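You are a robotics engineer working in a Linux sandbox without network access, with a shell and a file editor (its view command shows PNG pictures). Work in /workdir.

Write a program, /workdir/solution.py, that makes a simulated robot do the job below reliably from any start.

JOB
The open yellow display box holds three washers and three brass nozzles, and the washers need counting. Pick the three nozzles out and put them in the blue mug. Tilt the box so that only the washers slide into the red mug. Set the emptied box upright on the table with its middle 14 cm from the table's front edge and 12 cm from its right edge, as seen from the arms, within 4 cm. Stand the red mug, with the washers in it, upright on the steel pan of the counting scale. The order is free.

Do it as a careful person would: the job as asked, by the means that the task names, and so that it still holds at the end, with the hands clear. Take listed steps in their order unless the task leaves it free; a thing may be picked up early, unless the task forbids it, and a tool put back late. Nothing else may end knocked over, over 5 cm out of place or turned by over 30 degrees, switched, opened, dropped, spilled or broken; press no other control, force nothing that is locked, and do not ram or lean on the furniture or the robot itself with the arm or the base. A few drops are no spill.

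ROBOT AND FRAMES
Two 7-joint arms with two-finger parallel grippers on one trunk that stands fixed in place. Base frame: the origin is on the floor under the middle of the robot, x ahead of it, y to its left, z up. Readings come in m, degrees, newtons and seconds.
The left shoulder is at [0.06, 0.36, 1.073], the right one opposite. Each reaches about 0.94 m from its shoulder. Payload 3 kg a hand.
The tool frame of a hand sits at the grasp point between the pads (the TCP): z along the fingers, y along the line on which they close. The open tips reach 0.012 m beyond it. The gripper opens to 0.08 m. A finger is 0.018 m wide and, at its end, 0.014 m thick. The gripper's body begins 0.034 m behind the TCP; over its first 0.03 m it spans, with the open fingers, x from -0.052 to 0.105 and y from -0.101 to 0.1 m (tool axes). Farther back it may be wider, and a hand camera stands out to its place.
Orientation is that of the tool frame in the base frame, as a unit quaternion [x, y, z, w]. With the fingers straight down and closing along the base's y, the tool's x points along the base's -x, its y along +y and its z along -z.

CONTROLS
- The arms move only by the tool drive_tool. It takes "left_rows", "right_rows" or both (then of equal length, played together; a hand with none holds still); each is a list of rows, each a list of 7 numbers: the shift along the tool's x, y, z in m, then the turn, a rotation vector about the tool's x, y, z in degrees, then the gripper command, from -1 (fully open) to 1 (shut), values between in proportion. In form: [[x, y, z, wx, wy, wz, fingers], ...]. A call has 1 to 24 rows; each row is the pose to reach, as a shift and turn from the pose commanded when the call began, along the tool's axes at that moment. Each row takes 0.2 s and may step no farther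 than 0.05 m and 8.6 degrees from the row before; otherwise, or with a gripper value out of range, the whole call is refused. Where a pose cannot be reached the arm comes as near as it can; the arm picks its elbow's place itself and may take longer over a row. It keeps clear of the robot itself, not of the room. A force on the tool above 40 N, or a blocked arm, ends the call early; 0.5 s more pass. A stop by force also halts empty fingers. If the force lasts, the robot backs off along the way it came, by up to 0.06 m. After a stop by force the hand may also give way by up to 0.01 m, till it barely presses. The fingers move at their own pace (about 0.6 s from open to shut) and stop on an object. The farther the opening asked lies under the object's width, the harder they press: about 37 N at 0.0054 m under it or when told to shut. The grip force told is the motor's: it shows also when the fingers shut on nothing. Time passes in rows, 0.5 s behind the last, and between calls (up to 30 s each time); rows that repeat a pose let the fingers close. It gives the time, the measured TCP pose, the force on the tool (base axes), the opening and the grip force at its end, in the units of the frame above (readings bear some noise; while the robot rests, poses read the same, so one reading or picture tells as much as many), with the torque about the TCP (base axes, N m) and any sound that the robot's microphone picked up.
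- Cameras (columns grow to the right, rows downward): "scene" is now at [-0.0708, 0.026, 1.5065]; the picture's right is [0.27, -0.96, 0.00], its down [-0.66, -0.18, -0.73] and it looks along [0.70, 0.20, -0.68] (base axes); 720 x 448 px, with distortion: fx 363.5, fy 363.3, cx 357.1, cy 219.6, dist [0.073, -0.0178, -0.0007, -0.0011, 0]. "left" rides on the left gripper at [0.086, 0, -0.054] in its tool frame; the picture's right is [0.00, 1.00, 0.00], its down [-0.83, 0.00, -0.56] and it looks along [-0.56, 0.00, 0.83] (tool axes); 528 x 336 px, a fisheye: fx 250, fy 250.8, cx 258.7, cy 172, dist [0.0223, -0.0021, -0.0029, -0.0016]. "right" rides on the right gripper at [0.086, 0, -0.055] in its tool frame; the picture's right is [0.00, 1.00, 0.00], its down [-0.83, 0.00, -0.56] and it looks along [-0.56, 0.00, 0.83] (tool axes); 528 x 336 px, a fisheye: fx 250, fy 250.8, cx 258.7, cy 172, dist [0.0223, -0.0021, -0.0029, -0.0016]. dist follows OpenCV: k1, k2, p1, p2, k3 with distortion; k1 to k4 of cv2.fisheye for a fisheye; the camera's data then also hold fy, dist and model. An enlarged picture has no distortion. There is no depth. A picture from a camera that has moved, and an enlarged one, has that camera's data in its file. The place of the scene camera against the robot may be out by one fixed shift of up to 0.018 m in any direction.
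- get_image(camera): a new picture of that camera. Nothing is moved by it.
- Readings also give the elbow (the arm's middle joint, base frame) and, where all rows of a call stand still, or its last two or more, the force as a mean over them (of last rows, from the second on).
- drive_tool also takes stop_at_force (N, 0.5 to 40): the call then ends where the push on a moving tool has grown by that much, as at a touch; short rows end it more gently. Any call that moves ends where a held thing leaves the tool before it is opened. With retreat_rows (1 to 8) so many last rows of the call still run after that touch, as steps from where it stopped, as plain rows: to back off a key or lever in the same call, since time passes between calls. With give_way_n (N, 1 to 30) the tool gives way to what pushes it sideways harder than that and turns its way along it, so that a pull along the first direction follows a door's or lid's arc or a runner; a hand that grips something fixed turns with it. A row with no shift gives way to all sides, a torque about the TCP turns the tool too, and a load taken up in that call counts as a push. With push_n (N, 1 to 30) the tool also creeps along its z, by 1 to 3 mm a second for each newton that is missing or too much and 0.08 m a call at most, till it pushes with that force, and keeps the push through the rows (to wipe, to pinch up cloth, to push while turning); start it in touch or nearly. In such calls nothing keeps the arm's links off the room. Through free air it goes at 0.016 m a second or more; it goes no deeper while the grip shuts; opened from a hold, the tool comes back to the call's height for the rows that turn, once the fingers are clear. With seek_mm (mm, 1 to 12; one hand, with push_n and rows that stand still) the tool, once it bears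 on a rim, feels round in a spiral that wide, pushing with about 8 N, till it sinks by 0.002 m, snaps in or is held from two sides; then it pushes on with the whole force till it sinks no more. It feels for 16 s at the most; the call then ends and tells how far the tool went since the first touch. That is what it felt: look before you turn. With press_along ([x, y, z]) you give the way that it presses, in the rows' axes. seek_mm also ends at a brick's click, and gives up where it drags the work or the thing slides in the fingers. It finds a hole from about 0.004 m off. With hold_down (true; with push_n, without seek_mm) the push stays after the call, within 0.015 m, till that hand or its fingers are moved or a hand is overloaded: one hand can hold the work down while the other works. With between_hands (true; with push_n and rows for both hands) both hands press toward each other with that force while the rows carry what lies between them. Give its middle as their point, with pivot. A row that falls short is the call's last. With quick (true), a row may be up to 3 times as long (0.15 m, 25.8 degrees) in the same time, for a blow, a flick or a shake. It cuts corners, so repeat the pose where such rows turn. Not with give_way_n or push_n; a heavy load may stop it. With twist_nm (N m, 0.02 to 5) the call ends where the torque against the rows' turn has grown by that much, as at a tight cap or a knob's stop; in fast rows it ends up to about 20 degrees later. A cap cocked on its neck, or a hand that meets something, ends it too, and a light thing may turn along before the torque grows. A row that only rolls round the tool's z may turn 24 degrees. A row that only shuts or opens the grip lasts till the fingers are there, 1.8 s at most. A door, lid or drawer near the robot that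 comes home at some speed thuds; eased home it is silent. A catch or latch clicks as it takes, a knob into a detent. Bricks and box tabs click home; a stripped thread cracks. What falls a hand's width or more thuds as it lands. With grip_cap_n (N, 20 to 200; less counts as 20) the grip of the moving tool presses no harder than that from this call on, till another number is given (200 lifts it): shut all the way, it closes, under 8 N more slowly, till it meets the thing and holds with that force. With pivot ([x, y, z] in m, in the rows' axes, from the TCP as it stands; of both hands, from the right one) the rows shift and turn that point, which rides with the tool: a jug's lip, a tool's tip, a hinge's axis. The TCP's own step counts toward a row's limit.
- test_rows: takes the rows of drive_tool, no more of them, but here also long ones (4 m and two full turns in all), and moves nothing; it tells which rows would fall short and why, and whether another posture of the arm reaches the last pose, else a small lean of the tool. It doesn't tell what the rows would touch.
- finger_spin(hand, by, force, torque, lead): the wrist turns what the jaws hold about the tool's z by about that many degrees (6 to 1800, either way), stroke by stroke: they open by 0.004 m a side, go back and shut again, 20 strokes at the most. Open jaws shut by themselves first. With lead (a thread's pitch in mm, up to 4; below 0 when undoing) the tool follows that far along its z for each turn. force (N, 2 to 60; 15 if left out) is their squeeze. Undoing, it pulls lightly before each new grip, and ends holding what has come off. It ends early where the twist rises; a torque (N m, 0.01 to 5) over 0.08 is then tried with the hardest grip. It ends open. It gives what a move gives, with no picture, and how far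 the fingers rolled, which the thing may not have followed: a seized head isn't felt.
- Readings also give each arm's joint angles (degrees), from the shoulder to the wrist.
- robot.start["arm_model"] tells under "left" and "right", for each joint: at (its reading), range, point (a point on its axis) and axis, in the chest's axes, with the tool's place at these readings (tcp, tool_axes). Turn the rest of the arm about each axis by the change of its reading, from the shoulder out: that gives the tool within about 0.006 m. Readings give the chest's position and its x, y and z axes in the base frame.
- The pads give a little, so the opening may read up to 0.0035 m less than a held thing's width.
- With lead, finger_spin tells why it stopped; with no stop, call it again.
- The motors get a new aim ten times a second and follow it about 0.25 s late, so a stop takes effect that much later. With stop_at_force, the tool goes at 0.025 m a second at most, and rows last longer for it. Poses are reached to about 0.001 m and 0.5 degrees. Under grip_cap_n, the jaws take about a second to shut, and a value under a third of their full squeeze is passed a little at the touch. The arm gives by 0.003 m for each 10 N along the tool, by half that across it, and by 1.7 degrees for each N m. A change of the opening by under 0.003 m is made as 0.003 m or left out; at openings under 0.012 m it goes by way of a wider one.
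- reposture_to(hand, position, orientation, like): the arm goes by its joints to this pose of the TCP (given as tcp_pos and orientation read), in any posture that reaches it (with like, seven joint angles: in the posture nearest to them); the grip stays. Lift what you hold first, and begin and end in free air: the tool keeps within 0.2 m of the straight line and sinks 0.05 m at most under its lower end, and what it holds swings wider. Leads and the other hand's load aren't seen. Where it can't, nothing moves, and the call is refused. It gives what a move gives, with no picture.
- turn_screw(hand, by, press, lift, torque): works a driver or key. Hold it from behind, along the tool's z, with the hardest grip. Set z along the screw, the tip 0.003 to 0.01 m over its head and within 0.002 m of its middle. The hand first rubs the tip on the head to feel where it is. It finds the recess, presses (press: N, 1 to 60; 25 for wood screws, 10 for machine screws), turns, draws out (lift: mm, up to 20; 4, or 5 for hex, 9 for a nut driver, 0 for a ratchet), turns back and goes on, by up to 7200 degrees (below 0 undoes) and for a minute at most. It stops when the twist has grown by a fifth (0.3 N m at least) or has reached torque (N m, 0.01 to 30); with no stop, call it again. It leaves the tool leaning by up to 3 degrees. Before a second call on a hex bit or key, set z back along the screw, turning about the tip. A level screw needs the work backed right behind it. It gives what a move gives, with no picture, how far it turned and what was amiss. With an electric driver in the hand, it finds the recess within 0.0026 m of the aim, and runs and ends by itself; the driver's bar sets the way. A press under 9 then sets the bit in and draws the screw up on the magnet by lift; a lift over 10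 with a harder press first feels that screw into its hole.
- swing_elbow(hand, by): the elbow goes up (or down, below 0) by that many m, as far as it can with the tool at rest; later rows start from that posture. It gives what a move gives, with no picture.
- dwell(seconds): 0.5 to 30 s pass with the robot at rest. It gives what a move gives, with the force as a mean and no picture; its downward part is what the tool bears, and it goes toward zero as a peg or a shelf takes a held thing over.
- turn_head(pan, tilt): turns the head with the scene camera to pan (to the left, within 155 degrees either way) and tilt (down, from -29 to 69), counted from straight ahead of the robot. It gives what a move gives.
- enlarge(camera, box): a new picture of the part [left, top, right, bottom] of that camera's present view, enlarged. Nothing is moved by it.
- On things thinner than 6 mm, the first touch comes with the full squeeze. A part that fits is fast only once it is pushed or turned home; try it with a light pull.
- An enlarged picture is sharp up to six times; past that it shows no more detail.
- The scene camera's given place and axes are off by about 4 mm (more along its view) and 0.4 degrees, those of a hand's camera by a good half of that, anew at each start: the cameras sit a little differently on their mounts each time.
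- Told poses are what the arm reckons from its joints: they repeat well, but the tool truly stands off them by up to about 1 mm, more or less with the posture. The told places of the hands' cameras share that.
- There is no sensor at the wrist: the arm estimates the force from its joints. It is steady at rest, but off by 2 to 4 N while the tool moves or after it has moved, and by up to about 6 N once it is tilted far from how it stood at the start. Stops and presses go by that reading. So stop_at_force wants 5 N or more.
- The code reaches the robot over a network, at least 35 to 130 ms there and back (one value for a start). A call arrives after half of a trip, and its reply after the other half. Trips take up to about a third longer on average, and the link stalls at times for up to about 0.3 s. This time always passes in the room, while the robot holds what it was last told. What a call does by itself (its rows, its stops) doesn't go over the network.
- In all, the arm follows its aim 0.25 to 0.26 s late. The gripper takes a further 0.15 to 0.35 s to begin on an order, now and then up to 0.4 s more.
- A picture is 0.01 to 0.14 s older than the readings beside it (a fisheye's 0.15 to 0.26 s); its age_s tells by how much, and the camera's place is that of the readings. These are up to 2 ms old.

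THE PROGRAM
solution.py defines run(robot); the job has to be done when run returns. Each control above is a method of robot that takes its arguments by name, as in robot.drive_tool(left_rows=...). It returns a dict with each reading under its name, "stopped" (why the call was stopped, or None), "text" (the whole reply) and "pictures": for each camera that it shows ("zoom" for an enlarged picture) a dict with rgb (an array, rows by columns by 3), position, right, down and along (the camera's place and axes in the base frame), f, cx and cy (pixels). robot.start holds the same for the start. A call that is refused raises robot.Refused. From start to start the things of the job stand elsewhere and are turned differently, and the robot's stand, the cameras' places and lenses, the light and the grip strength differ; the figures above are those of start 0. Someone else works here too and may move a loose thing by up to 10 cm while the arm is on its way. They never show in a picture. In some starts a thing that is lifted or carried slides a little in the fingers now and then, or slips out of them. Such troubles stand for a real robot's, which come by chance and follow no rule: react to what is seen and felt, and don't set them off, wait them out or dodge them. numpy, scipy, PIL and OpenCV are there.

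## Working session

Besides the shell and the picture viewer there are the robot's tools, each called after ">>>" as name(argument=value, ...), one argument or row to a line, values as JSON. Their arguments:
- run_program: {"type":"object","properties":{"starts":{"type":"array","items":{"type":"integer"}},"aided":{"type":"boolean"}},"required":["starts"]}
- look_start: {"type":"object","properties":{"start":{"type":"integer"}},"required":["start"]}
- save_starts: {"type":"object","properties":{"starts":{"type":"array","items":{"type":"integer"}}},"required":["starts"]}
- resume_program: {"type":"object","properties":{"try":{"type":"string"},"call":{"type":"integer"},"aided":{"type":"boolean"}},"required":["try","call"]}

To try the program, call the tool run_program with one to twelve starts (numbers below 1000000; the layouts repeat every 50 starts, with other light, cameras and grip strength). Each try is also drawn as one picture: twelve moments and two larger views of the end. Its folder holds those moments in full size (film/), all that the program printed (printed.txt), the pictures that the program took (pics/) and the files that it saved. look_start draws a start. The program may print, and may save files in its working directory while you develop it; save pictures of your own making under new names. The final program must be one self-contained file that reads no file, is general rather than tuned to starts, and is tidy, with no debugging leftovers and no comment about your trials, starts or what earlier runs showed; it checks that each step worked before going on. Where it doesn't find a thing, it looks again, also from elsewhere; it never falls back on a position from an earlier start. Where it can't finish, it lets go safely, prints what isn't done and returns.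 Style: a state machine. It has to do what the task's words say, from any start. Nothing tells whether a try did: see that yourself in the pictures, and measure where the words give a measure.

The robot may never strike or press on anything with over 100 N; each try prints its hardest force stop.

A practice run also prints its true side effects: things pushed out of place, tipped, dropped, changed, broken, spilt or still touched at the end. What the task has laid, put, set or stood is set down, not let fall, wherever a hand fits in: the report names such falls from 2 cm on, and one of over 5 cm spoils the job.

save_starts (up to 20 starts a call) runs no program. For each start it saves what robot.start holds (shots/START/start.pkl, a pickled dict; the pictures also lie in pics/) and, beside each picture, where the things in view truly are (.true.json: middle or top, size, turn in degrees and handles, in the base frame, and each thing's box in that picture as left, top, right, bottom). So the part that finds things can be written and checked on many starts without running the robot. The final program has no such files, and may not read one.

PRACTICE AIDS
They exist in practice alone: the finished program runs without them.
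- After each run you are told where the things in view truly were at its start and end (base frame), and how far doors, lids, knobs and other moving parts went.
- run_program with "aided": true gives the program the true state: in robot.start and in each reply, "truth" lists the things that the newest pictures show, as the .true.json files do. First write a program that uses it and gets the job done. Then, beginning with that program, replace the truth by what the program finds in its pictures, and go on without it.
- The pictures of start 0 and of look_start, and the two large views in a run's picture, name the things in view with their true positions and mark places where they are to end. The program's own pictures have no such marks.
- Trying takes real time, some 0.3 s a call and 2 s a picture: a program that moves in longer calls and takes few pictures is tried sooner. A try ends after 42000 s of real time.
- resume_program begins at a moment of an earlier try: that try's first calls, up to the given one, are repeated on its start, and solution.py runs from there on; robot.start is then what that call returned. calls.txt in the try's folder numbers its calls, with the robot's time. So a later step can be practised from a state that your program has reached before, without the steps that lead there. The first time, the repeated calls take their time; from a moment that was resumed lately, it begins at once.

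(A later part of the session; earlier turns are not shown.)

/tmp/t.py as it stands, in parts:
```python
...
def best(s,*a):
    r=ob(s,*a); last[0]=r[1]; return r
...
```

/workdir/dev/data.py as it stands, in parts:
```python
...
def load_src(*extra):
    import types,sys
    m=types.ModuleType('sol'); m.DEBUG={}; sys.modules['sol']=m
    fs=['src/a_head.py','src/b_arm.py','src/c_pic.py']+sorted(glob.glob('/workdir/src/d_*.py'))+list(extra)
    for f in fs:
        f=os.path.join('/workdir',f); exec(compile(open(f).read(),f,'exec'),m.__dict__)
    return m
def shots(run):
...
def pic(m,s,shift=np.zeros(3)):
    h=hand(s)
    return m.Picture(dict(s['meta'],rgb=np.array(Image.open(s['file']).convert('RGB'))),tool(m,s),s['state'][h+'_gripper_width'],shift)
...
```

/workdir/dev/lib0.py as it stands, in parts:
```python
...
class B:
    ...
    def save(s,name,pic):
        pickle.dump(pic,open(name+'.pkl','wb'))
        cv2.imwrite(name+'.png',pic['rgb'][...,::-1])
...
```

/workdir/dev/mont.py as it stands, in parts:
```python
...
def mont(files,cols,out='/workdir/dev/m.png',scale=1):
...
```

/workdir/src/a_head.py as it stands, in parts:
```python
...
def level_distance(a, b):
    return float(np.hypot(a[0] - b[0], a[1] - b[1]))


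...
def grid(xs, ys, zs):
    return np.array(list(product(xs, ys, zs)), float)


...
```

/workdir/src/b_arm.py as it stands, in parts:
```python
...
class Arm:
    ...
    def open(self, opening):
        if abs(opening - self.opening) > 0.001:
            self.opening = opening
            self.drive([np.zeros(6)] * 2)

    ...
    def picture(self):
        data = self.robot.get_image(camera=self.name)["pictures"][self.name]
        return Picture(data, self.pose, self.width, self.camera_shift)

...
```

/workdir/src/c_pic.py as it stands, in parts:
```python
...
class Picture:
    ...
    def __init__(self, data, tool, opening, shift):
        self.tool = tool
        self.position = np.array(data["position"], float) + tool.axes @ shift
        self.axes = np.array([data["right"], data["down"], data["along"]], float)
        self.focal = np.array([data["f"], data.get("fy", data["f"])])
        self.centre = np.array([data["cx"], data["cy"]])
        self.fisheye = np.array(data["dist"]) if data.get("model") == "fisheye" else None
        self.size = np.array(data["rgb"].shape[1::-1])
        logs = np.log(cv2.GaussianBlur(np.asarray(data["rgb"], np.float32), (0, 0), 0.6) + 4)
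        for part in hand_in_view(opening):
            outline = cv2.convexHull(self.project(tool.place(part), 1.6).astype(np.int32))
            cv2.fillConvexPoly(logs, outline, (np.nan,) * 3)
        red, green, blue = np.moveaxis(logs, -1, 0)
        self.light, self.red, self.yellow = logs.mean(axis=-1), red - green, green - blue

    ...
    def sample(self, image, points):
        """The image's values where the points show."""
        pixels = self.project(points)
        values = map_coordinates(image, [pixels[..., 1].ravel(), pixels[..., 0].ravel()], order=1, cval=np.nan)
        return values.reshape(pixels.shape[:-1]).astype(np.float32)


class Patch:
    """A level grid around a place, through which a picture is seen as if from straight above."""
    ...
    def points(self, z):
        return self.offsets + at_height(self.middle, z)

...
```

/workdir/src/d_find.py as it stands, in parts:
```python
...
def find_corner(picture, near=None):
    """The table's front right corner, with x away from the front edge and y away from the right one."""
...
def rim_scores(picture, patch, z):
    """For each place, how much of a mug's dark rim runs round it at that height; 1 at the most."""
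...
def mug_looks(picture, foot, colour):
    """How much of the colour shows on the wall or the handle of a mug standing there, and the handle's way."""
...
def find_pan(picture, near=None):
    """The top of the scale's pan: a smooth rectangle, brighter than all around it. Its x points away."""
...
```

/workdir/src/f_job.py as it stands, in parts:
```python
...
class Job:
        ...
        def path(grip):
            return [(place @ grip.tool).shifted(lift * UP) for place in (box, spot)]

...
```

```bash
cd /workdir && cat src/f_job.py
```

```text
# ---------------------------------------------------------------- the job

class Job:
    """The state machine. A state is a method that does one step, checks it and returns the next state.

    inspect_box is the hub: it chooses each step from what it sees. A setback in any state leads
    to recover, and from there by way of survey back to the hub.
    """
    MOST_STATES, MOST_SETBACKS, MOST_SEARCHES, MOST_POURS = 200, 15, 3, 3
    LEFT_REACH = 0.79

    # The hand that looks, with the place, yaw and lean of its tool, for as long as things are missing.
    LOOKOUTS = [("right", (0.5, -0.2), 0, 15), ("left", (0.5, 0.25), 0, 15), ("left", (0.68, 0.17), 0, 5),
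                ("right", (0.68, -0.2), 0, 15), ("right", (0.42, -0.3), 30, 25), ("left", (0.45, 0.05), -60, 20),
                ("left", (0.55, 0.45), -30, 20), ("left", (0.72, 0.3), -45, 10), ("right", (0.62, -0.05), 60, 15)]

    def __init__(self, robot):
        self.robot = robot
        readings = robot.dwell(seconds=0.5)
        self.left, self.right = Arm(robot, "left", readings), Arm(robot, "right", readings)
        self.scene = Scene()
        self.setbacks = self.searches = self.pours = 0
        self.nozzles, self.hexagon, self.under_way = [], None, False
        self.delivered, self.brass = 0, 0.0
        self.failed_grips = []
        self.pour, self.washers_in_mug = None, False

    def run(self):
        state = self.survey
        for _ in range(self.MOST_STATES):
            try:
                state = state()
            except (Setback, self.robot.Refused) as trouble:
                print(f"{state.__name__}: {trouble}")
                self.setbacks += 1
                state = self.recover if self.setbacks < self.MOST_SETBACKS else None
            if state is None:
                break
        self.finish()

    # States: getting the picture

    def survey(self):
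        for hand, place, yaw, lean in self.LOOKOUTS:
            if self.scene.missing():
                arm = self.use(self.left if hand == "left" else self.right)
                arm.go_to_look(tool_pose(at_height(place, TABLE_Z + 0.34 + 0.02 * (self.setbacks % 3)), yaw, lean))
                self.scene.add_missing(arm.picture())
        if self.scene.missing():
            raise Setback("not found: " + ", ".join(self.scene.missing()))
        return self.count_nozzles if self.under_way else self.inspect_box

    def inspect_box(self):
        scene = self.scene
        arm = self.use(self.nearer_arm())
        close_ups = self.look_into_box(arm)
        self.nozzles = nozzles_in_box(close_ups, scene["box"])
        washers = self.pours == 0 or any(washers_in_box(close_up, scene["box"]) for close_up in close_ups)
        to_pour = washers and self.pours < self.MOST_POURS and not scene.mug_on_pan()
        self.washers_in_mug &= not washers
        if arm is self.right and (self.nozzles or to_pour):
            return self.fetch_box
        if self.nozzles:
            return self.pick_nozzle
        if self.delivered < COUNT and self.searches < self.MOST_SEARCHES:
            return self.seek_nozzle
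        if to_pour:
            return self.bring_box_to_mug
        if not scene.mug_on_pan():
            return self.carry_mug if washers else self.check_washers
        return None if scene.box_on_mark() else self.put_box_on_mark

    def recover(self):
        for arm in (self.left, self.right):
            if arm.holding:
                arm.put_back()
            elif arm.opening == 0:
                arm.release(0.008)
        return self.survey

    # States: the box

    def fetch_box(self):
        self.shift_box(self.right, self.scene.box_spot(0.14, self.left, self.LEFT_REACH - 0.06))
        return self.inspect_box

    def put_box_on_mark(self):
        arm = self.use(self.nearer_arm())
        spot = self.scene.box_spot(0.01, arm, self.LEFT_REACH)
        if level_distance(spot.point, self.scene.mark()) > 0.02:
            self.look_at(self.use(self.left), "blue mug", 0.15, 10)
            raise Setback("there is no room for the box on its mark")
        self.shift_box(arm, spot)
        return self.inspect_box

    # States: the nozzles

    def pick_nozzle(self):
        arm = self.use(self.left)
        tool, nozzle = self.plan_pick(arm)
        if tool is None:
            return self.drag_nozzle
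        self.hover_over_nozzle(arm, nozzle, tool)
        self.take(arm, tool, 0.004, 0.025)
        self.hexagon, self.under_way = tool.inverse().place(nozzle.hexagon + NOZZLE_HEX / 2 * UP), True
        return self.carry_nozzle

    def drag_nozzle(self):
        """Draws a nozzle that the fingers cannot get round into the open, under the fingertips."""
        arm, nozzle = self.left, self.nozzles[self.setbacks % len(self.nozzles)]
        tools, stroke = nozzle_drags(nozzle, self.around(nozzle))
        tool = next((tool for tool in tools if arm.ease(arm.route(tool)) > 10), None)
        if tool is None:
            raise Setback("a nozzle lies out of reach")
        self.hover_over_nozzle(arm, nozzle, tool)
        arm.open(0.0)
        if arm.feel(tool.shifted(-0.012 * UP)):
            arm.draw(stroke)
        self.failed_grips.clear()
        raise Setback("a nozzle could not be gripped where it was and had to be drawn out")

    def carry_nozzle(self):
        arm, scene = self.left, self.scene
        mug = scene["blue mug"]
        above = mug.rim + 0.06 * UP
        lifted = Pose(at_height(arm.pose.point, above[2]), arm.pose.axes)
        goal = arm.easiest(tool_pose(above, tool.yaw + 180) for tool in self.releases())
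        if goal is None:
            raise Setback("the blue mug is out of reach")

        def danger(ground):
            off_edges = scene["table's corner"].inverse().place(ground)[:, :2].min(axis=1)
            off_corners = np.linalg.norm(np.abs(scene["box"].inverse().place(ground)[:, :2]) - BOX_HALF, axis=1)
            gaps = [distances(ground, scene["red mug"].solids()), off_edges, off_corners,
                    scale_solid(scene["pan"]).distance(ground)]
            return np.array([2, 2, 1, 1]) @ np.maximum(1 - np.array(gaps) / 0.06, 0) ** 2
        arm.follow(arm.line(arm.pose, lifted, 0.7) + bowed(arm.line(lifted, goal, 0.6), danger))
        return self.carry_nozzle if self.recheck(arm, "blue mug") > 0.015 else self.lower_nozzle

    def lower_nozzle(self):
        arm = self.left
        rim = self.scene["blue mug"].rim[2]
        for tool in self.releases():
            above = Pose(at_height(tool.point, rim + 0.05), tool.axes)
            if arm.ease(arm.through([above, tool])) < 5:
                continue
            arm.move(above, 0.6)
            if not arm.feel(tool) or arm.pose.point[2] < rim - 0.008:
                arm.release(0.006)
                return self.count_nozzles
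            arm.move(above, 0.6)
        raise Setback("the nozzle does not go down into the blue mug")

    def count_nozzles(self):
        arm = self.use(self.left)
        wide = self.look_at(arm, "blue mug", 0.15, 5)
        mug = self.scene["blue mug"]
        brass = brass_in(arm.close_up(wide, circle(mug.rim, MUG_RADIUS)), mug)
        self.delivered += brass > self.brass + 0.05
        self.brass, self.under_way = brass, False
        return self.inspect_box

    def seek_nozzle(self):
        arm, scene = self.use(self.left), self.scene
        start, end = scene["box"].point, scene["blue mug"].point
        for place in arm.drops + [start + share * (end - start) for share in (0.15, 0.5, 0.9)]:
            self.nozzles = self.look_for_nozzles(arm, place)
            if self.nozzles:
                self.nozzles = self.look_for_nozzles(arm, self.nozzles[0].foot)
            if self.nozzles:
                return self.pick_nozzle
        self.searches += 1
        return self.count_nozzles

    # States: the washers

    def bring_box_to_mug(self):
        arm = self.use(self.left)
        self.look_at(arm, "red mug", 0.17, 10)
        pour = self.pour = self.plan_pour(arm)
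        self.take_box(arm, pour.grip)
        path = pour.approach(self.scene["box"]) + pour.tilting(pour.READY, pour.BRINK, 4)
        arm.follow(arm.line(arm.pose, path[0], 0.5) + path[1:])
        return self.empty_box

    def empty_box(self):
        if self.watch_red_mug() > 0.015:
            raise Setback("the red mug has been moved")
        self.left.follow(self.pour.tilting(self.pour.BRINK, self.pour.EMPTY, 1.5))
        self.pours += 1
        self.robot.dwell(seconds=1)
        return self.set_box_down

    def set_box_down(self):
        arm, pour = self.use(self.left), self.pour
        for spot in (self.scene.box_spot(0.02, arm, self.LEFT_REACH), self.scene["box"]):
            path = pour.tilting(pour.EMPTY, pour.READY, 5) + pour.approach(spot)[::-1]
            if arm.ease(path + arm.line(path[-1], spot @ pour.grip.tool)) > 5:
                break
        arm.follow(path)
        arm.set_down(spot @ pour.grip.tool)
        self.scene.seen["box"] = spot
        return self.inspect_box

    def check_washers(self):
        arm = self.use(self.left)
        wide = self.look_at(arm, "red mug", 0.15, 5)
        mug = self.scene["red mug"]
        inside = find_washers(arm.close_up(wide, circle(mug.rim, MUG_RADIUS)), mug.point, MUG_RADIUS,
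                              mug.point[2] + MUG_FLOOR, 0.3)
        self.washers_in_mug = bool(inside)
        return self.carry_mug

    def carry_mug(self):
        arm, scene = self.use(self.left), self.scene
        for turn in (0, -90, -160):
            self.look_at(arm, "red mug", 0.17, 10, turn)
            if scene["red mug"].handle is not None:
                break
        else:
            raise Setback("the red mug's handle does not show")
        grip, end = self.plan_mug_carry(arm)
        arm.open(GRIP_OPENING)
        arm.go(grip.shifted(scene["red mug"].point + 0.07 * UP))
        if self.recheck(arm, "red mug") > 0.015:
            raise Setback("the red mug has been moved")
        self.take(arm, grip.shifted(scene["red mug"].point), 0.002, 0.009)
        above = (end @ grip).shifted(0.025 * UP)
        arm.follow(arm.through([Pose(at_height(arm.pose.point, above.point[2]), grip.axes), above], 0.5))
        arm.set_down(end @ grip)
        scene.seen["red mug"] = Mug(end.point)
        self.look_at(arm, "red mug", 0.15, 35)
        if not scene.mug_on_pan():
            raise Setback("the red mug does not stand on the pan")
        return self.inspect_box

    def finish(self):
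        for arm in (self.left, self.right):
            with suppress(Setback, self.robot.Refused):
                if arm.holding:
                    arm.put_back()
            with suppress(Setback, self.robot.Refused):
                if arm.holding:
                    arm.feel(Pose(at_height(arm.pose.point, TABLE_Z), arm.pose.axes))
                if arm.opening == 0:
                    arm.release()
                arm.park()
        checks = {"three nozzles in the blue mug": self.delivered >= COUNT,
                  "the washers in the red mug": self.washers_in_mug,
                  "the box on its mark": self.scene.box_on_mark(),
                  "the red mug on the scale's pan": self.scene.mug_on_pan()}
        undone = [what for what, done in checks.items() if not done]
        print("Not done: " + "; ".join(undone) if undone else "The job is done.")

    # Looking

    def use(self, arm):
        """Takes the other arm out of this one's way."""
        (self.right if arm is self.left else self.left).park()
        return arm

    def nearer_arm(self):
        near = level_distance(self.scene["box"].point, self.left.shoulder) < self.LEFT_REACH
        return self.left if near else self.right

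    def turns(self):
        """Two sides to look from, which change after each setback and each fruitless search."""
        return np.array([-60, -165]) + 45 * ((self.setbacks + self.searches) % 3)

    def look_at(self, arm, name, height, slant, turn=0):
        """A picture aimed at the thing's rim, from higher up and other sides if it does not show at first."""
        for higher, aside in ((0, 0), (0, 0), (0.1, 0), (0.1, -70), (0, 0)):
            thing = self.scene[name]
            rim = thing.point + (BOX_HEIGHT if name == "box" else MUG_HEIGHT) * UP
            arm.aim(rim, height + higher, slant, turn + aside)
            picture = arm.picture()
            moved = self.scene.update(name, picture)
            if moved is not None and moved < 0.03 and not higher:
                return picture
        return self.scene.lose(name)

    def recheck(self, arm, name):
        """Tells how far the thing has moved, as seen from where the hand hovers or else from higher up."""
        for _ in range(3):
            moved = self.scene.update(name, arm.picture())
            if moved is not None:
                return moved
            arm.move(arm.pose.shifted(0.04 * UP))
        raise Setback(f"the {name} does not show under the hand")

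    def look_into_box(self, arm):
        """Close-ups of the box from two sides. Where it shows in both also tells how the camera sits."""
        scene, wides, close_ups = self.scene, [], []
        for turn in self.turns():
            wides.append(self.look_at(arm, "box", 0.2, 20, turn))
            close_ups.append(arm.close_up(wides[-1], scene["box"].place(BOX_POINTS)))
        shift = camera_shift(wides, scene["box"])
        if shift is None or np.linalg.norm(arm.camera_shift + shift) > 0.016:
            raise Setback("the box does not show at the same place from two sides")
        arm.camera_shift += shift
        for picture in wides + close_ups:
            picture.position += picture.tool.axes @ shift
        for wide in wides:
            scene.update("box", wide)
            for mug in ("red mug", "blue mug"):
                scene.update(mug, wide, least=0.03)
        return close_ups

    def look_for_nozzles(self, arm, place):
        close_ups = []
        for turn in self.turns():
            arm.aim(place, 0.24, 15, turn)
            close_ups.append(arm.close_up(arm.picture(), circle(place, 0.15)))
        return nozzles_on_table(close_ups, place, self.scene.solids())

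    def watch_red_mug(self):
        """Tells how far the red mug has moved, as the free hand sees it from the side."""
        arm, rim = self.right, self.scene["red mug"].rim
        for yaws in ((105, 90, 120), (75, 60, 135)):
            goal = arm.easiest(view_pose(rim, yaw, 0.37, slant) for slant in (52, 56) for yaw in yaws)
            if goal is not None:
                arm.go_to_look(goal)
                moved = self.scene.update("red mug", arm.close_up(arm.picture(), circle(rim, 0.15)), least=0.015)
                if moved is not None:
                    return moved
        return 0.0

    # Choosing and taking grips

    def merit(self, tool, solids, enough):
        """Millimetres of room for the open hand, as far as they count; less for a grip that has failed."""
        failed = sum(1 + (np.linalg.norm(tool.axes - other.axes) < 0.5)
                     for other in self.failed_grips if np.linalg.norm(tool.point - other.point) < 0.015)
        return 1000 * min(hand_clearance(tool, solids), enough) - 5 * failed

    def around(self, nozzle):
        return self.scene.solids() + [solid for other in self.nozzles if other is not nozzle for solid in other.solids()]

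    def plan_pick(self, arm):
        """The best grip that has room for the fingers, and its nozzle; None twice if there is none."""
        options = [(cost, tool, nozzle) for nozzle in self.nozzles for cost, tool in nozzle_grips(nozzle)]
        best, best_merit = (None, None), -np.inf
        for cost, tool, nozzle in sorted(options, key=lambda option: option[0]):
            if 12 - cost <= best_merit:
                break
            room = self.merit(tool, self.around(nozzle), 0.012)
            if room > 2.5 and room - cost > best_merit and arm.ease(arm.route(tool)) > 10:
                best, best_merit = (tool, nozzle), room - cost
        return best

    def hover_over_nozzle(self, arm, nozzle, tool):
        arm.open(GRIP_OPENING)
        arm.go(Pose(at_height(tool.point, TABLE_Z + 0.11), tool.axes))
        if nozzle.foot[2] > TABLE_Z and self.recheck(arm, "box") > 0.007:
            raise Setback("the box has been moved")

    def take(self, arm, tool, thinnest, thickest):
        self.failed_grips.append(tool)
        arm.take(tool, thinnest, thickest)
        self.failed_grips.pop()

    def take_box(self, arm, grip):
        planned = self.scene["box"]
        arm.open(GRIP_OPENING)
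        arm.go((planned @ grip.tool).shifted(0.07 * UP))
        if self.recheck(arm, "box") > 0.012 or abs(self.scene["box"].yaw - planned.yaw) > 8:
            raise Setback("the box has been moved")
        tool = self.scene["box"] @ grip.tool
        arm.move(tool.shifted(0.045 * UP), 0.6)
        self.take(arm, tool, 0.001, 0.006)

    def shift_box(self, arm, spot):
        """Carries the box level to the spot: just above the table, or over the mugs where one is near the way."""
        box, solids = self.scene["box"], self.scene.solids(but="box")
        contents = [solid for nozzle in self.nozzles for solid in nozzle.solids()]
        way = np.linspace(box.place(BOX_POINTS), spot.place(BOX_POINTS), 12)
        lift = 0.015 if clearance(way, solids) > min(0.025, clearance(way[0], solids) - 0.003) else MUG_HEIGHT + 0.025

        def path(grip):
            return [(place @ grip.tool).shifted(lift * UP) for place in (box, spot)]

        def merit(grip):
            start, end = box @ grip.tool, spot @ grip.tool
            ease = arm.ease(arm.route(start) + arm.through(path(grip) + [end], start=start))
            return (min(self.merit(start, solids, 0.03), self.merit(end, solids, 0.03)) + min(ease, 30)
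                    + 3 * self.merit(start, solids + contents, 0.01) - 100 * np.hypot(*grip.tool.point[:2]))
        grip = max(wall_grips((0, 1, -1), 0), key=merit)
        self.take_box(arm, grip)
        box = self.scene["box"]
        arm.follow(arm.through(path(grip), 0.5))
        self.scene.seen["box"] = spot
        arm.set_down(spot @ grip.tool)

    def releases(self):
        return nozzle_releases(self.scene["blue mug"], -self.hexagon[0], -60 - 120 * self.delivered)

    def plan_pour(self, arm):
        """The grip and the way to pour that leave the most room to the hand and to the arm's joints."""
        box, mug, solids = self.scene["box"], self.scene["red mug"], self.scene.solids(but="box")
        best, best_merit = None, -np.inf
        for grip in wall_grips((1,), -15):
            tool = box @ grip.tool
            angles, ease = arm.linkage.follow(arm.angles, arm.route(tool) + arm.line(tool, tool.shifted(0.1 * UP)))
            if angles is None or hand_clearance(tool, solids) < 0.005:
                continue
            for turn in (-90, -105, -75, -120, -60, 90, 105, 75, 120):
                pour = Pour(grip, mug, arm.outward(mug.point) + turn)
                path = pour.approach(box)[::2] + pour.tilting(pour.READY, pour.EMPTY, 6)
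                room = min(clearance(pose.place(HAND_POINTS), solids) for pose in path[::2])
                merit = (min(ease, arm.linkage.follow(angles, path)[1], 40) + self.merit(tool, solids, min(room, 0.025))
                         - 0.03 * abs(wrapped(pour.yaw - box.yaw)) - 10 * (turn > 0))
                if merit > best_merit and room > 0:
                    best, best_merit = pour, merit
        if best is None:
            raise Setback("the box cannot be tilted over the red mug from where it stands")
        return best

    def plan_mug_carry(self, arm):
        """A grip on the red mug, and the place on the pan that the arm reaches with it."""
        mug, pan, solids = self.scene["red mug"], self.scene["pan"], self.scene.solids(but="red mug")
        near_side = arm.outward(pan.point) + 180

        def merit(grip):
            tool = grip.shifted(mug.point)
            return (self.merit(tool, solids, 0.03) + min(arm.ease(arm.route(tool)), 30)
                    - 0.05 * abs(wrapped(bearing(grip.point) - near_side)) - 0.05 * abs(wrapped(tool.yaw - 90)))
        for grip in sorted(rim_grips(mug), key=merit, reverse=True)[:8]:
            lifted = grip.shifted(at_height(mug.point, PAN_Z + 0.025))
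            angles, _ = arm.linkage.follow(arm.angles, arm.route(lifted))
            for back, turn in product((0, 0.015, 0.03), (0, 30, -30, 60, -60)):
                end = upright(pan.point + back * heading(near_side), near_side + turn - bearing(grip.point))
                path = arm.through([(end @ grip).shifted(z * UP) for z in (0.025, 0, 0.05)], start=lifted)
                if angles is not None and arm.linkage.follow(angles, path)[1] > 10:
                    return grip, end
        raise Setback("the red mug cannot be carried to the pan")


def run(robot):
    Job(robot).run()
```

```bash
cd /workdir && ls dev runs && cat dev/data.py dev/aid_state.py dev/aid_log.py dev/t_survey.py && ls runs/015_start25 runs/015_start25/pics | head -80
```

```text
dev:
aid_log.py
aid_resume.py
aid_state.py
aid_trouble.py
aid_truth.py
aid_which.py
data.py
e_job_aided.py
ev.py
kin.py
l.txt
lay.py
lib0.py
m.png
mont.py
old
pourstudy.py
r.txt
rel.py
scatter.py
slips.py
t_box.py
t_box2.py
t_col.py
t_in.py
t_mug.py
t_noz.py
t_obs.py
t_survey.py
truthobj.py

runs:
003_start0
004_start0
005_start0
006_start0
007_start0
008_start1
008_start2
008_start3
008_start4
008_start5
008_start6
008_start7
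008_start8
009_start10
009_start11
009_start12
009_start13
009_start14
009_start2
009_start6
009_start9
010_start15
010_start16
010_start17
010_start18
010_start19
010_start20
011_start0
011_start1
012_start2
012_start3
012_start4
012_start5
012_start6
012_start7
013_start10
013_start11
013_start8
013_start9
014_start11
015_start21
015_start22
015_start23
015_start24
015_start25
015_start26
015_start27
import pickle,glob,os,json,numpy as np
from PIL import Image
NS={}
def load_src(*extra):
    import types,sys
    m=types.ModuleType('sol'); m.DEBUG={}; sys.modules['sol']=m
    fs=['src/a_head.py','src/b_arm.py','src/c_pic.py']+sorted(glob.glob('/workdir/src/d_*.py'))+list(extra)
    for f in fs:
        f=os.path.join('/workdir',f); exec(compile(open(f).read(),f,'exec'),m.__dict__)
    return m
def shots(run):
    L=pickle.load(open(run+'/log.pkl','rb')); S=None; known={}; F=sorted(glob.glob(run+'/pics/*.png'))
    for i,e in enumerate(L):
        if 'left_tcp_pos' in e: S=e
        for t in e.get('truth') or []: known[t['name']]=t
        if e['call'] in('get_image','enlarge','start'):
            for c,p in e['pics'].items():
                f=next((f for f in F if f.endswith('_'+c+'.png')),None)
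                if f is None: continue
                F.remove(f); j=json.load(open(f[:-3]+'json')); assert np.allclose(j['position'],p['position'],atol=2e-4),(f,i)
                yield dict(run=run,i=i,cam=c,file=f,meta=p,truth=e.get('truth'),known=dict(known),who=[w for w in e['who'] if w not in('call','run','_run','<module>')],state=S,kw=e['kw'])
def pic(m,s,shift=np.zeros(3)):
    h=hand(s)
    return m.Picture(dict(s['meta'],rgb=np.array(Image.open(s['file']).convert('RGB'))),tool(m,s),s['state'][h+'_gripper_width'],shift)
def hand(s): return s['cam'] if s['cam']!='zoom' else s['kw']['camera']
def tool(m,s): h=hand(s); return m.Pose(np.array(s['state'][h+'_tcp_pos']),m.Rotation.from_quat(s['state'][h+'_orientation']).as_matrix())
def show(a,lo,hi): return np.repeat((np.clip(np.nan_to_num((a-lo)/(hi-lo),nan=0.5),0,1)*255).astype(np.uint8)[...,None],3,2)
def things(s,n): return [t for t in s['truth'] or [] if t['name']==n]
RUNS=sorted(r for r in glob.glob('/workdir/runs/00[789]_*') if os.path.exists(r+'/log.pkl') and r[-6:] not in('start2','start6') or '009' in r)


# development wrapper: traces the states and keeps what the job believed
def _trace():
    import functools, time
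    for name in ("survey inspect_box recover fetch_box put_box_on_mark pick_nozzle carry_nozzle lower_nozzle count_nozzles seek_nozzle "
                 "bring_box_to_mug empty_box set_box_down check_washers carry_mug pick_washer drag_nozzle").split():
        if not hasattr(Job, name): continue
        def wrap(f):
            @functools.wraps(f)
            def g(self):
                n = len(self.robot.log)
                try: return f(self)
                finally:
                    extra = {"inspect_box": lambda: f"{len(self.nozzles)}", "count_nozzles": lambda: f"{self.delivered},{self.brass:.2f}"}.get(f.__name__, str)()
                    _STATES.append(f"{n}:{f.__name__}{extra and '=' + extra}")
                    self.robot.log[-1]['belief'] = dict(state=f.__name__, seen={k: (v.point, getattr(v, 'handle', None) if isinstance(v, Mug) else v.yaw) for k, v in self.scene.seen.items()},
                        nozzles=[(z.foot, z.lying) for z in self.nozzles], shifts=(self.left.camera_shift.copy(), self.right.camera_shift.copy()))
                    open('states.txt', 'w').write(' '.join(_STATES) + '\n')
            return g
        setattr(Job, name, wrap(getattr(Job, name)))
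_STATES = []
_trace()


# development wrapper: logs every call with the truth
import pickle as _pickle
TRUTH = globals().get('TRUTH', {})
class _Proxy:
    def __init__(s, robot):
        s._r = robot; s.start = robot.start; s.Refused = robot.Refused; s.log = []; s.state = None
        TRUTH['start'] = robot.start.get('truth'); s._note('start', {}, robot.start)
    def _note(s, name, kw, r):
        if 'truth' in r:
            TRUTH['now'] = r['truth']
            for t in r['truth']: TRUTH[t['name']] = t
        import inspect
        who = [f.function for f in inspect.stack(0)[2:9]]
        s.log.append(dict(call=name, kw=kw, who=who, **{k: v for k, v in r.items() if k not in ('pictures', 'arm_model')},
                          pics={c: {k: v for k, v in p.items() if k != 'rgb'} for c, p in r.get('pictures', {}).items()}))
        if name != 'start':
            m = [l[:130] for l in r['text'].split('\n') if name not in ('get_image', 'enlarge') and not l.startswith(('left_', 'right_', 'chest', 'head', 'clock')) and 'allow' not in l and 'as much as was asked' not in l]
            if m: print('   note', len(s.log) - 1, r.get('clock'), m)
    def __getattr__(s, name):
        def call(**kw):
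            r = getattr(s._r, name)(**kw); s._note(name, kw, r); return r
        return call
_run = run
def run(robot):
    p = _Proxy(robot)
    try: _run(p)
    finally: _pickle.dump(p.log, open('log.pkl', 'wb'))
import sys,time; sys.path.insert(0,'/workdir/dev')
from truthobj import *
from functools import partial
m=load_src()
for r in RUNS:
    S=[s for s in shots(r) if s['cam'] in('left','right') and 'survey' in s['who']]; line=r[-7:]
    K=S[-1]['known']; c=tcorner(m,S[-1])
    mugs=sorted({round(t['centre'][1],3):tmug(m,t) for s in S for t in things(s,'enamel mug')}.values(),key=lambda g:g.point[1])
    T=dict(corner=c,pan=c+[0.475,0.44,0.08],box=tbox(m,things(S[0],'display box')[0]).point,red=mugs[0].point,blue=mugs[-1].point)
    F=dict(corner=m.find_corner,pan=m.find_pan,box=m.find_box,red=partial(m.find_mug,'red'),blue=partial(m.find_mug,'blue'))
    for s in S:
        p=pic(m,s); line+=' |'
        for n,f in F.items():
            t=f(p)
            if t: line+=f" {n[:3]} {m.level_distance(t.point,T[n])*1000:.0f}@{np.degrees(np.arctan2(m.level_distance(t.point,p.position),p.position[2]-t.point[2])):.0f}"
    print(line,flush=True)
runs/015_start25:
calls.txt
film
film.png
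log.pkl
pics
printed.txt
solution.py
states.txt

runs/015_start25/pics:
000_left.json
000_left.png
000_right.json
000_right.png
000_scene.json
000_scene.png
005_right.json
005_right.png
009_left.json
009_left.png
012_left.json
012_left.png
016_right.json
016_right.png
019_right.json
019_right.png
023_left.json
023_left.png
025_left.json
025_left.png
029_right.json
029_right.png
031_zoom.json
031_zoom.png
033_right.json
033_right.png
035_zoom.json
035_zoom.png
041_right.json
041_right.png
057_left.json
057_left.png
058_zoom.json
058_zoom.png
061_left.json
061_left.png
062_zoom.json
062_zoom.png
067_left.json
067_left.png
074_left.json
074_left.png
082_left.json
082_left.png
083_zoom.json
083_zoom.png
087_left.json
087_left.png
088_zoom.json
088_zoom.png
090_left.json
090_left.png
092_zoom.json
092_zoom.png
097_left.json
097_left.png
103_left.json
103_left.png
114_left.json
114_left.png
115_zoom.json
115_zoom.png
119_left.json
119_left.png
120_zoom.json
120_zoom.png
122_left.json
122_left.png
123_zoom.json
```

```bash
cd /workdir && cat dev/mont.py dev/truthobj.py; cat runs/015_start25/states.txt; python - <<'E'
from PIL import Image
fs=['005_right','009_left','012_left','016_right','019_right','023_left','025_left']
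W=Image.new('RGB',(528*3,336*3))
for i,f in enumerate(fs):
    W.paste(Image.open(f'runs/015_start25/pics/{f}.png'),(528*(i%3),336*(i//3)))
W.paste(Image.open('runs/015_start25/pics/000_scene.png').resize((528,328)),(528,672))
W.save('dev/m.png')
E
```

```text
import sys
from PIL import Image
def mont(files,cols,out='/workdir/dev/m.png',scale=1):
    ims=[Image.open(f).convert('RGB') if isinstance(f,str) else Image.fromarray(f) for f in files]
    ims=[m.resize((int(m.width*scale),int(m.height*scale)),Image.LANCZOS) for m in ims]
    w=max(m.width for m in ims); rows=[ims[i:i+cols] for i in range(0,len(ims),cols)]
    W=Image.new('RGB',(w*cols,sum(max(m.height for m in r) for r in rows))); y=0
    for r in rows:
        for i,m in enumerate(r): W.paste(m,(w*i,y))
        y+=max(m.height for m in r)
    W.save(out)
if __name__=='__main__': mont(sys.argv[3:],int(sys.argv[1]),scale=float(sys.argv[2]))
from data import *
def tbox(m,t): return m.upright(m.at_height(t['centre'],t['foot_top_z'][0]),m.wrapped(t['yaw']+90,0,180))
def tmug(m,t):
    a=m.bearing(np.array(t['handles'][0])-t['centre']); return m.Mug(m.at_height(np.array(t['centre'])-0.016*m.heading(a),t['foot_top_z'][0]),a)
def tcorner(m,s): return np.array(s['known']['packing table']['centre'])*[1,1,0]-[0.5,0.82,-0.74]
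2:survey 20:inspect_box=3 27:fetch_box 39:inspect_box=3 47:pick_nozzle 53:carry_nozzle 56:lower_nozzle 60:count_nozzles=1,0.10 64:inspect_box=2 71:pick_nozzle 77:carry_nozzle 80:lower_nozzle 85:count_nozzles=2,0.20 90:inspect_box=1 97:pick_nozzle 103:carry_nozzle 107:lower_nozzle 112:count_nozzles=3,0.29 118:inspect_box=0 125:bring_box_to_mug 136:empty_box 144:set_box_down 152:inspect_box=0 159:check_washers 163:carry_mug 180:inspect_box=0
```

View /workdir/dev/m.png

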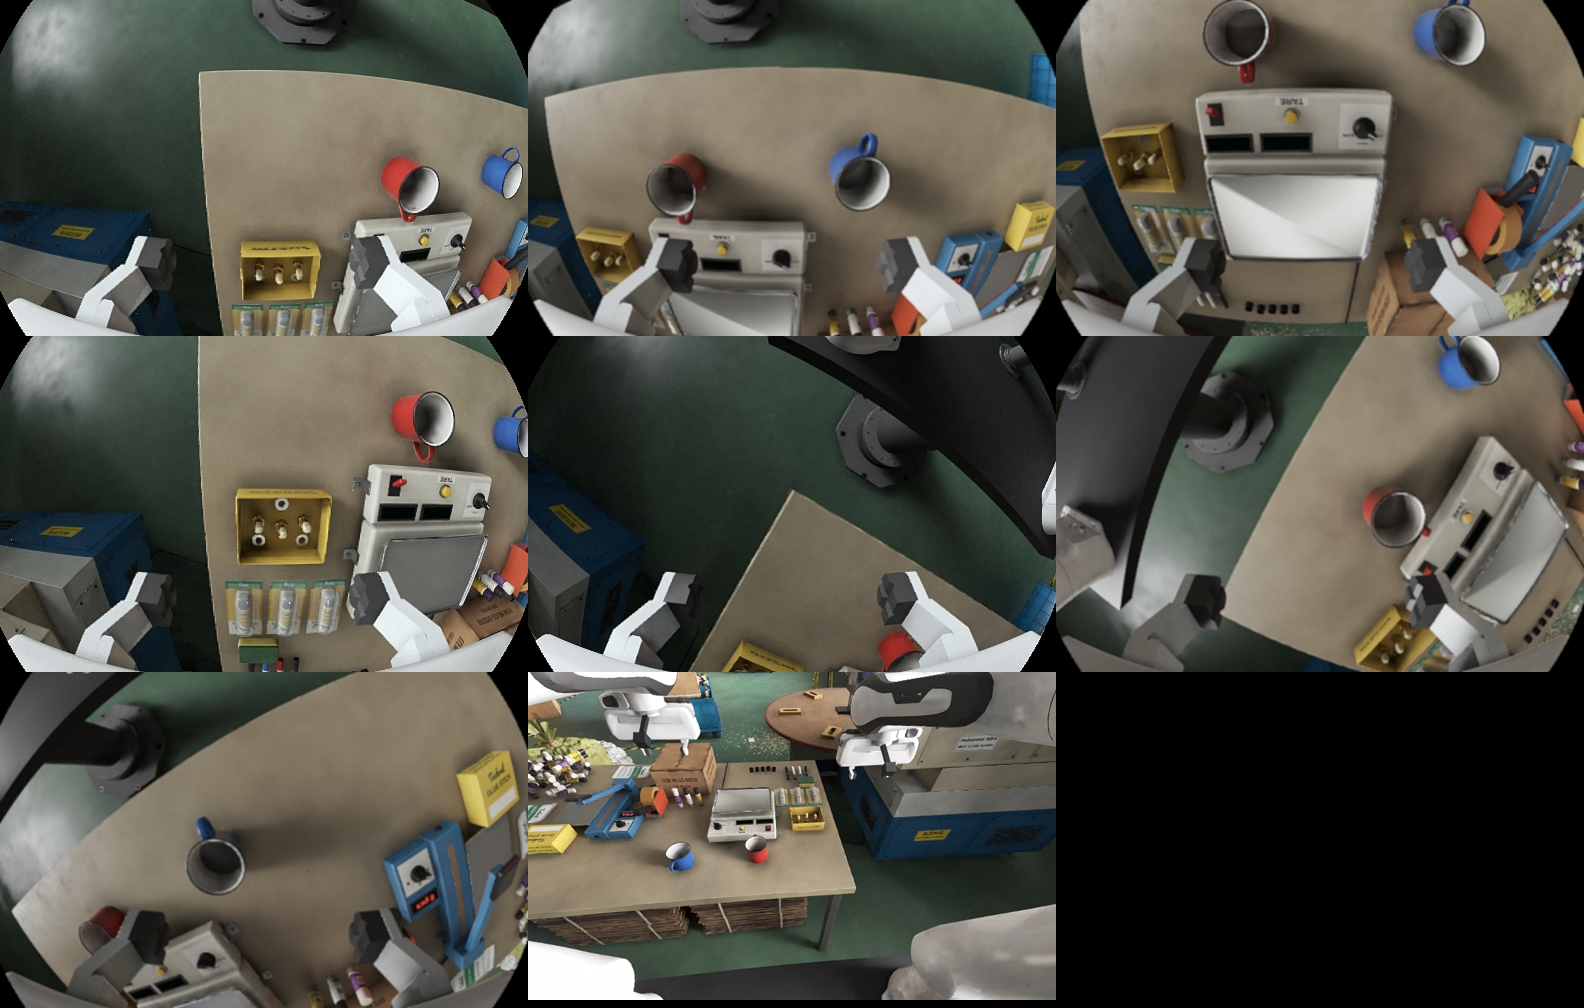

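```bash
cd /workdir && cat > dev/t_mugscore.py <<'E'
import sys; sys.path.insert(0,'/workdir/dev')
from truthobj import *
m=load_src()
def cands(picture,z=m.TABLE_Z):
    rim = z + m.MUG_HEIGHT - 0.002
    patch = m.Patch(*m.WORK_AREA, 0.0015)
    scores = np.max([m.rim_scores(picture, patch, rim + off) for off in (-0.004, 0.004)], axis=0)
    out=[]
    for _ in range(4):
        place, s0 = patch.best([scores], [0], z)
        scores[np.linalg.norm(patch.points(z) - place.point, axis=-1) < m.MUG_RADIUS] = 0
        fine = m.Patch(place.point, 0.06, 0.0007)
        place, score = fine.best([m.rim_scores(picture, fine, rim + off) - 15 * abs(off) for off in np.linspace(-0.006, 0.006, 7)], np.zeros(7), z)
        out.append((place.point,s0,score,m.mug_looks(picture,place.point,'red')[0],m.mug_looks(picture,place.point,'blue')[0]))
    return out
if __name__=='__main__':
  for r in sys.argv[1:]:
    for s in shots(r):
        if s['cam'] in('left','right') and 'survey' in s['who']:
            print(s['file'][-24:],' | '.join(f"{p[0]:.2f},{p[1]:.2f} s{a:.2f}/{b:.2f} r{c:.2f} b{d:.2f}" for p,a,b,c,d in cands(pic(m,s))))
E
python dev/t_mugscore.py runs/015_start25
```

```text
art25/pics/005_right.png 0.57,0.36 s0.54/0.49 r0.00 b1.00 | 0.59,0.08 s0.50/0.51 r0.86 b0.00 | 0.30,-0.14 s0.33/0.34 r0.00 b0.00 | 0.57,0.37 s0.12/0.37 r0.00 b1.00
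tart25/pics/009_left.png 0.57,0.37 s0.36/0.30 r0.00 b0.85 | 0.30,0.17 s0.31/0.31 r0.00 b0.00 | 0.58,0.07 s0.19/0.16 r0.86 b0.00 | 0.76,-0.14 s0.12/0.11 r0.00 b0.00
tart25/pics/012_left.png 0.58,0.08 s0.66/0.63 r0.92 b0.00 | 0.57,0.36 s0.38/0.35 r0.00 b0.80 | 0.70,0.13 s0.14/0.13 r0.16 b0.04 | 0.77,0.13 s0.12/0.11 r0.00 b0.02
art25/pics/016_right.png 0.58,0.07 s0.50/0.47 r0.93 b0.00 | 0.70,0.03 s0.18/0.18 r0.58 b0.03 | 0.70,0.11 s0.16/0.16 r0.47 b0.00 | 0.86,-0.33 s0.15/0.15 r0.00 b0.10
art25/pics/019_right.png 0.26,-0.22 s0.20/0.17 r0.00 b0.00 | 0.54,-0.35 s0.13/0.12 r0.00 b0.00 | 0.55,-0.35 s0.12/0.12 r0.00 b0.00 | 0.67,-0.35 s0.11/0.12 r0.00 b0.00
tart25/pics/023_left.png 0.58,0.08 s0.30/0.29 r0.61 b0.00 | 0.68,0.13 s0.19/0.18 r0.42 b0.00 | 0.57,0.37 s0.17/0.15 r0.00 b0.86 | 0.76,0.13 s0.14/0.14 r0.00 b0.00
tart25/pics/025_left.png 0.57,0.37 s0.61/0.62 r0.00 b0.87 | 0.34,0.33 s0.20/0.17 r0.00 b0.00 | 0.68,0.16 s0.12/0.12 r0.00 b0.00 | 0.77,0.15 s0.12/0.11 r0.00 b0.00
```

```bash
cd /workdir && cat > dev/t_surv2.py <<'E'
import sys; sys.path.insert(0,'/workdir/dev')
from t_mugscore import *
from multiprocessing import Pool
def corner_score(picture):
    import types
    out={}
    orig=m.Patch.best
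    def best(self,*a):
        r=orig(self,*a); out['r']=r; return r
    m.Patch.best=best
    m.find_corner(picture); c=out['r']
    m.find_pan(picture); p=out['r']
    m.Patch.best=orig
    pts=p[0].place(m.grid(np.linspace(-.07,.07,9),np.linspace(-.11,.11,9),(0,)))
    table = np.nanmedian(picture.sample(picture.red, m.Patch([0.5, 0], (0.15, 0.25), 0.01).points(m.TABLE_Z)))
    red=picture.sample(picture.red,pts); yel=picture.sample(picture.yellow,pts)
    return c,p,np.nanmedian(red)-table,np.nanmedian(yel),np.isfinite(red).mean()
def one(r):
    L=pickle.load(open(r+'/log.pkl','rb'))
    B=[e['belief'] for e in L if 'belief' in e]
    if not B: return []
    seen=B[0]['seen']; rows=[]
    for s in shots(r):
        if s['cam'] in('left','right') and 'survey' in s['who'] and s['i']<40:
            p=pic(m,s); c,pn,red,yel,vis=corner_score(p)
            rows.append(dict(f=s['file'],corner=(m.level_distance(c[0].point,seen["table's corner"][0]),c[1]),pan=(m.level_distance(pn[0].point,seen['pan'][0]),pn[1],red,yel,vis),
               mugs=[(m.level_distance(q,seen['red mug'][0]),m.level_distance(q,seen['blue mug'][0]),b,c_,d) for q,a,b,c_,d in cands(p)]))
    return rows
if __name__=='__main__':
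    R=[r for r in sorted(glob.glob('runs/01*')) if os.path.exists(r+'/log.pkl') and not r.startswith('runs/014')]
    with Pool(os.cpu_count()) as P: rows=sum(P.map(one,R),[])
    pickle.dump(rows,open('/tmp/surv2.pkl','wb'))
    print(len(rows))
    print('corner true',sorted(round(r['corner'][1],2) for r in rows if r['corner'][0]<.015))
    print('corner false',sorted(round(r['corner'][1],2) for r in rows if r['corner'][0]>=.015)[-12:])
    print('pan true',sorted(tuple(np.round(r['pan'][1:],2).tolist()) for r in rows if r['pan'][0]<.02))
    print('pan false',sorted(tuple(np.round(r['pan'][1:],2).tolist()) for r in rows if r['pan'][0]>=.02)[-12:])
    T=[(round(s,2),round(c,2)) for r in rows for dr,db,s,cr,cb in r['mugs'] for d,c in((dr,cr),(db,cb)) if d<.02]
    F=[(round(s,2),round(c,2)) for r in rows for dr,db,s,cr,cb in r['mugs'] for d,c in((dr,cr),(db,cb)) if d>=.02 and c>.3]
    print('mug true',len(T),sorted(T)[:30]); print('mug false',sorted(F)[-20:])
E
nproc; time python dev/t_surv2.py 2>&1 | grep -v Warn | sed 's/np.float32//g;s/np.float64//g'
```

```text
2
61
corner true [0.6, 0.92, 0.99, 1.04, 1.04, 1.25, 1.3, 1.32, 1.35, 1.38, 1.44, 1.47, 1.52, 1.58, 1.62, 1.63, 1.65, 1.65, 1.67, 1.69, 1.69, 1.7, 1.74, 1.75, 1.79, 1.79, 1.82, 1.83, 1.85, 1.85, 1.86, 1.86, 1.95, 1.96, 1.97, 1.97, 1.97, 1.98, 1.99]
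corner false [0.78, 0.78, 0.79, 0.81, 0.81, 0.94, 0.96, 0.97, 1.03, 1.23, 1.35, 1.4]
pan true [(0.14, -0.07, 0.04, 0.89), (0.16, -0.09, 0.0, 0.26), (0.18, -0.11, 0.03, 0.54), (0.18, -0.05, 0.03, 0.73), (0.23, -0.07, 0.01, 0.78), (0.31, -0.07, -0.01, 0.75), (0.35, -0.1, 0.02, 0.94), (0.36, -0.08, 0.02, 0.74), (0.4, -0.09, 0.03, 1.0), (0.47, -0.04, 0.03, 0.94), (0.5, -0.07, 0.03, 1.0), (0.54, -0.07, -0.01, 1.0), (0.56, -0.07, 0.02, 1.0), (0.57, -0.04, 0.04, 1.0), (0.58, -0.08, 0.02, 1.0), (0.58, -0.07, 0.01, 1.0), (0.6, -0.07, 0.04, 1.0), (0.6, -0.04, 0.03, 1.0), (0.61, -0.04, 0.0, 1.0), (0.62, -0.09, -0.0, 1.0), (0.62, -0.06, 0.0, 1.0), (0.63, -0.09, 0.02, 1.0), (0.67, -0.12, -0.03, 1.0), (0.69, -0.11, 0.0, 1.0), (0.69, -0.07, 0.04, 1.0), (0.69, -0.05, 0.02, 1.0), (0.69, -0.04, 0.03, 1.0), (0.71, -0.13, 0.01, 1.0)]
pan false [(0.15, 0.0, 0.18, 1.0), (0.16, -0.01, 0.16, 1.0), (0.16, 0.0, 0.17, 1.0), (0.17, -0.11, 0.02, 0.78), (0.18, -0.07, 0.06, 0.77), (0.18, 0.0, 0.19, 1.0), (0.19, -0.01, 0.12, 1.0), (0.2, -0.12, -0.02, 0.78), (0.2, -0.09, 0.01, 0.57), (0.21, -0.06, 0.01, 0.78), (0.3, -0.07, 0.03, 0.95), (0.41, 0.0, 0.18, 1.0)]
mug true 100 [(0.15, (0.75)), (0.15, (0.86)), (0.16, (0.86)), (0.17, (0.92)), (0.18, (0.91)), (0.2, (0.46)), (0.21, (0.17)), (0.22, (0.23)), (0.22, (0.96)), (0.23, (0.88)), (0.23, (0.99)), (0.24, (0.08)), (0.25, (0.95)), (0.26, (1.0)), (0.27, (0.79)), (0.27, (0.87)), (0.29, (0.61)), (0.3, (0.85)), (0.31, (0.35)), (0.31, (0.83)), (0.31, (0.85)), (0.33, (0.86)), (0.33, (0.94)), (0.34, (0.98)), (0.35, (0.8)), (0.35, (0.92)), (0.35, (1.0)), (0.36, (0.3)), (0.36, (0.99)), (0.37, (0.96))]
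mug false [(0.12, (0.42)), (0.12, (0.76)), (0.12, (1.0)), (0.12, (1.0)), (0.12, (1.0)), (0.12, (1.0)), (0.13, (0.48)), (0.13, (0.57)), (0.13, (0.63)), (0.13, (0.74)), (0.13, (1.0)), (0.14, (0.91)), (0.15, (0.5)), (0.16, (0.47)), (0.16, (0.95)), (0.16, (1.0)), (0.18, (0.31)), (0.18, (0.42)), (0.18, (0.58)), (0.37, (0.34))]
real	1m13.243s
user	2m7.123s
sys	0m1.827s
```

```bash
cd /workdir && python - <<'E'
import pickle,numpy as np
rows=pickle.load(open('/tmp/surv2.pkl','rb'))
for r in rows:
    if r['pan'][1]>.25: print(r['f'][5:],np.round(r['pan'],3))
print()
for r in rows:
    if r['corner'][1]>1.0 and (r['corner'][1]<1.5 or r['corner'][0]>.008): print(r['f'][5:],np.round(r['corner'],3))
for r in rows:
    for x in r['mugs']:
        if x[2]>.3 and min(x[0],x[1])>.02 and max(x[3:])>.2 or x[2]>.3 and ((x[0]>.02 and x[3]>.3) or (x[1]>.02 and x[4]>.3)): print(r['f'],np.round(x,2))
E
```

```text
011_start0/pics/012_left.png [ 0.     0.612 -0.042  0.001  1.   ]
011_start1/pics/012_left.png [ 0.     0.572 -0.045  0.038  1.   ]
012_start2/pics/012_left.png [ 0.     0.596 -0.044  0.032  1.   ]
012_start3/pics/009_left.png [ 0.028  0.296 -0.074  0.028  0.951]
012_start3/pics/012_left.png [ 0.     0.617 -0.057  0.003  1.   ]
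012_start4/pics/012_left.png [ 0.     0.604 -0.072  0.036  1.   ]
012_start5/pics/012_left.png [ 0.     0.686 -0.073  0.041  1.   ]
012_start6/pics/009_left.png [ 0.004  0.309 -0.07  -0.013  0.753]
012_start6/pics/012_left.png [ 0.     0.542 -0.065 -0.009  1.   ]
012_start7/pics/012_left.png [ 0.     0.634 -0.085  0.021  1.   ]
013_start10/pics/012_left.png [ 0.     0.694 -0.048  0.015  1.   ]
013_start11/pics/009_left.png [ 0.004  0.357 -0.081  0.017  0.741]
013_start11/pics/012_left.png [ 0.     0.561 -0.075  0.017  1.   ]
013_start8/pics/009_left.png [ 0.009  0.472 -0.043  0.031  0.938]
013_start8/pics/012_left.png [ 0.     0.686 -0.036  0.031  1.   ]
013_start9/pics/012_left.png [ 0.     0.672 -0.121 -0.028  1.   ]
015_start21/pics/009_left.png [ 0.006  0.355 -0.104  0.021  0.938]
015_start21/pics/012_left.png [ 0.     0.505 -0.075  0.028  1.   ]
015_start22/pics/012_left.png [ 0.     0.686 -0.109  0.     1.   ]
015_start23/pics/012_left.png [ 0.     0.71  -0.127  0.009  1.   ]
015_start24/pics/012_left.png [ 0.     0.579 -0.072  0.007  1.   ]
015_start25/pics/012_left.png [ 0.     0.577 -0.08   0.015  1.   ]
015_start25/pics/019_right.png [0.506 0.412 0.003 0.179 1.   ]
015_start26/pics/012_left.png [ 0.     0.619 -0.09  -0.001  1.   ]
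015_start27/pics/012_left.png [ 0.     0.396 -0.091  0.03   1.   ]

012_start2/pics/009_left.png [0.004 1.299]
012_start3/pics/009_left.png [0.004 1.38 ]
012_start5/pics/009_left.png [0.013 1.437]
012_start6/pics/009_left.png [0.006 1.042]
013_start10/pics/009_left.png [0.004 1.47 ]
013_start11/pics/009_left.png [0.009 1.038]
013_start8/pics/009_left.png [0.008 1.521]
013_start8/pics/012_left.png [0.128 1.029]
015_start21/pics/009_left.png [0.006 1.317]
015_start23/pics/009_left.png [0.011 1.65 ]
015_start24/pics/009_left.png [0.009 1.35 ]
015_start25/pics/009_left.png [0.016 1.345]
015_start25/pics/016_right.png [0.06  1.401]
015_start25/pics/025_left.png [0.025 1.234]
015_start26/pics/009_left.png [0.013 1.247]
runs/013_start11/pics/005_right.png [0.01 0.18 0.37 0.96 0.34]
```

```bash
cd /workdir && python - <<'E'
import sys; sys.path.insert(0,'dev')
from mont import *; import glob
from PIL import Image
import numpy as np
fs=sorted(glob.glob('runs/01[1235]*/pics/012_left.png'))
ims=[np.array(Image.open(f).convert('RGB'))[40:320,90:430] for f in fs]
mont(ims,5,scale=0.9); print([f[5:16] for f in fs])
E
```

```text
['011_start0/', '011_start1/', '012_start2/', '012_start3/', '012_start4/', '012_start5/', '012_start6/', '012_start7/', '013_start10', '013_start11', '013_start8/', '013_start9/', '015_start21', '015_start22', '015_start23', '015_start24', '015_start25', '015_start26', '015_start27']
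```

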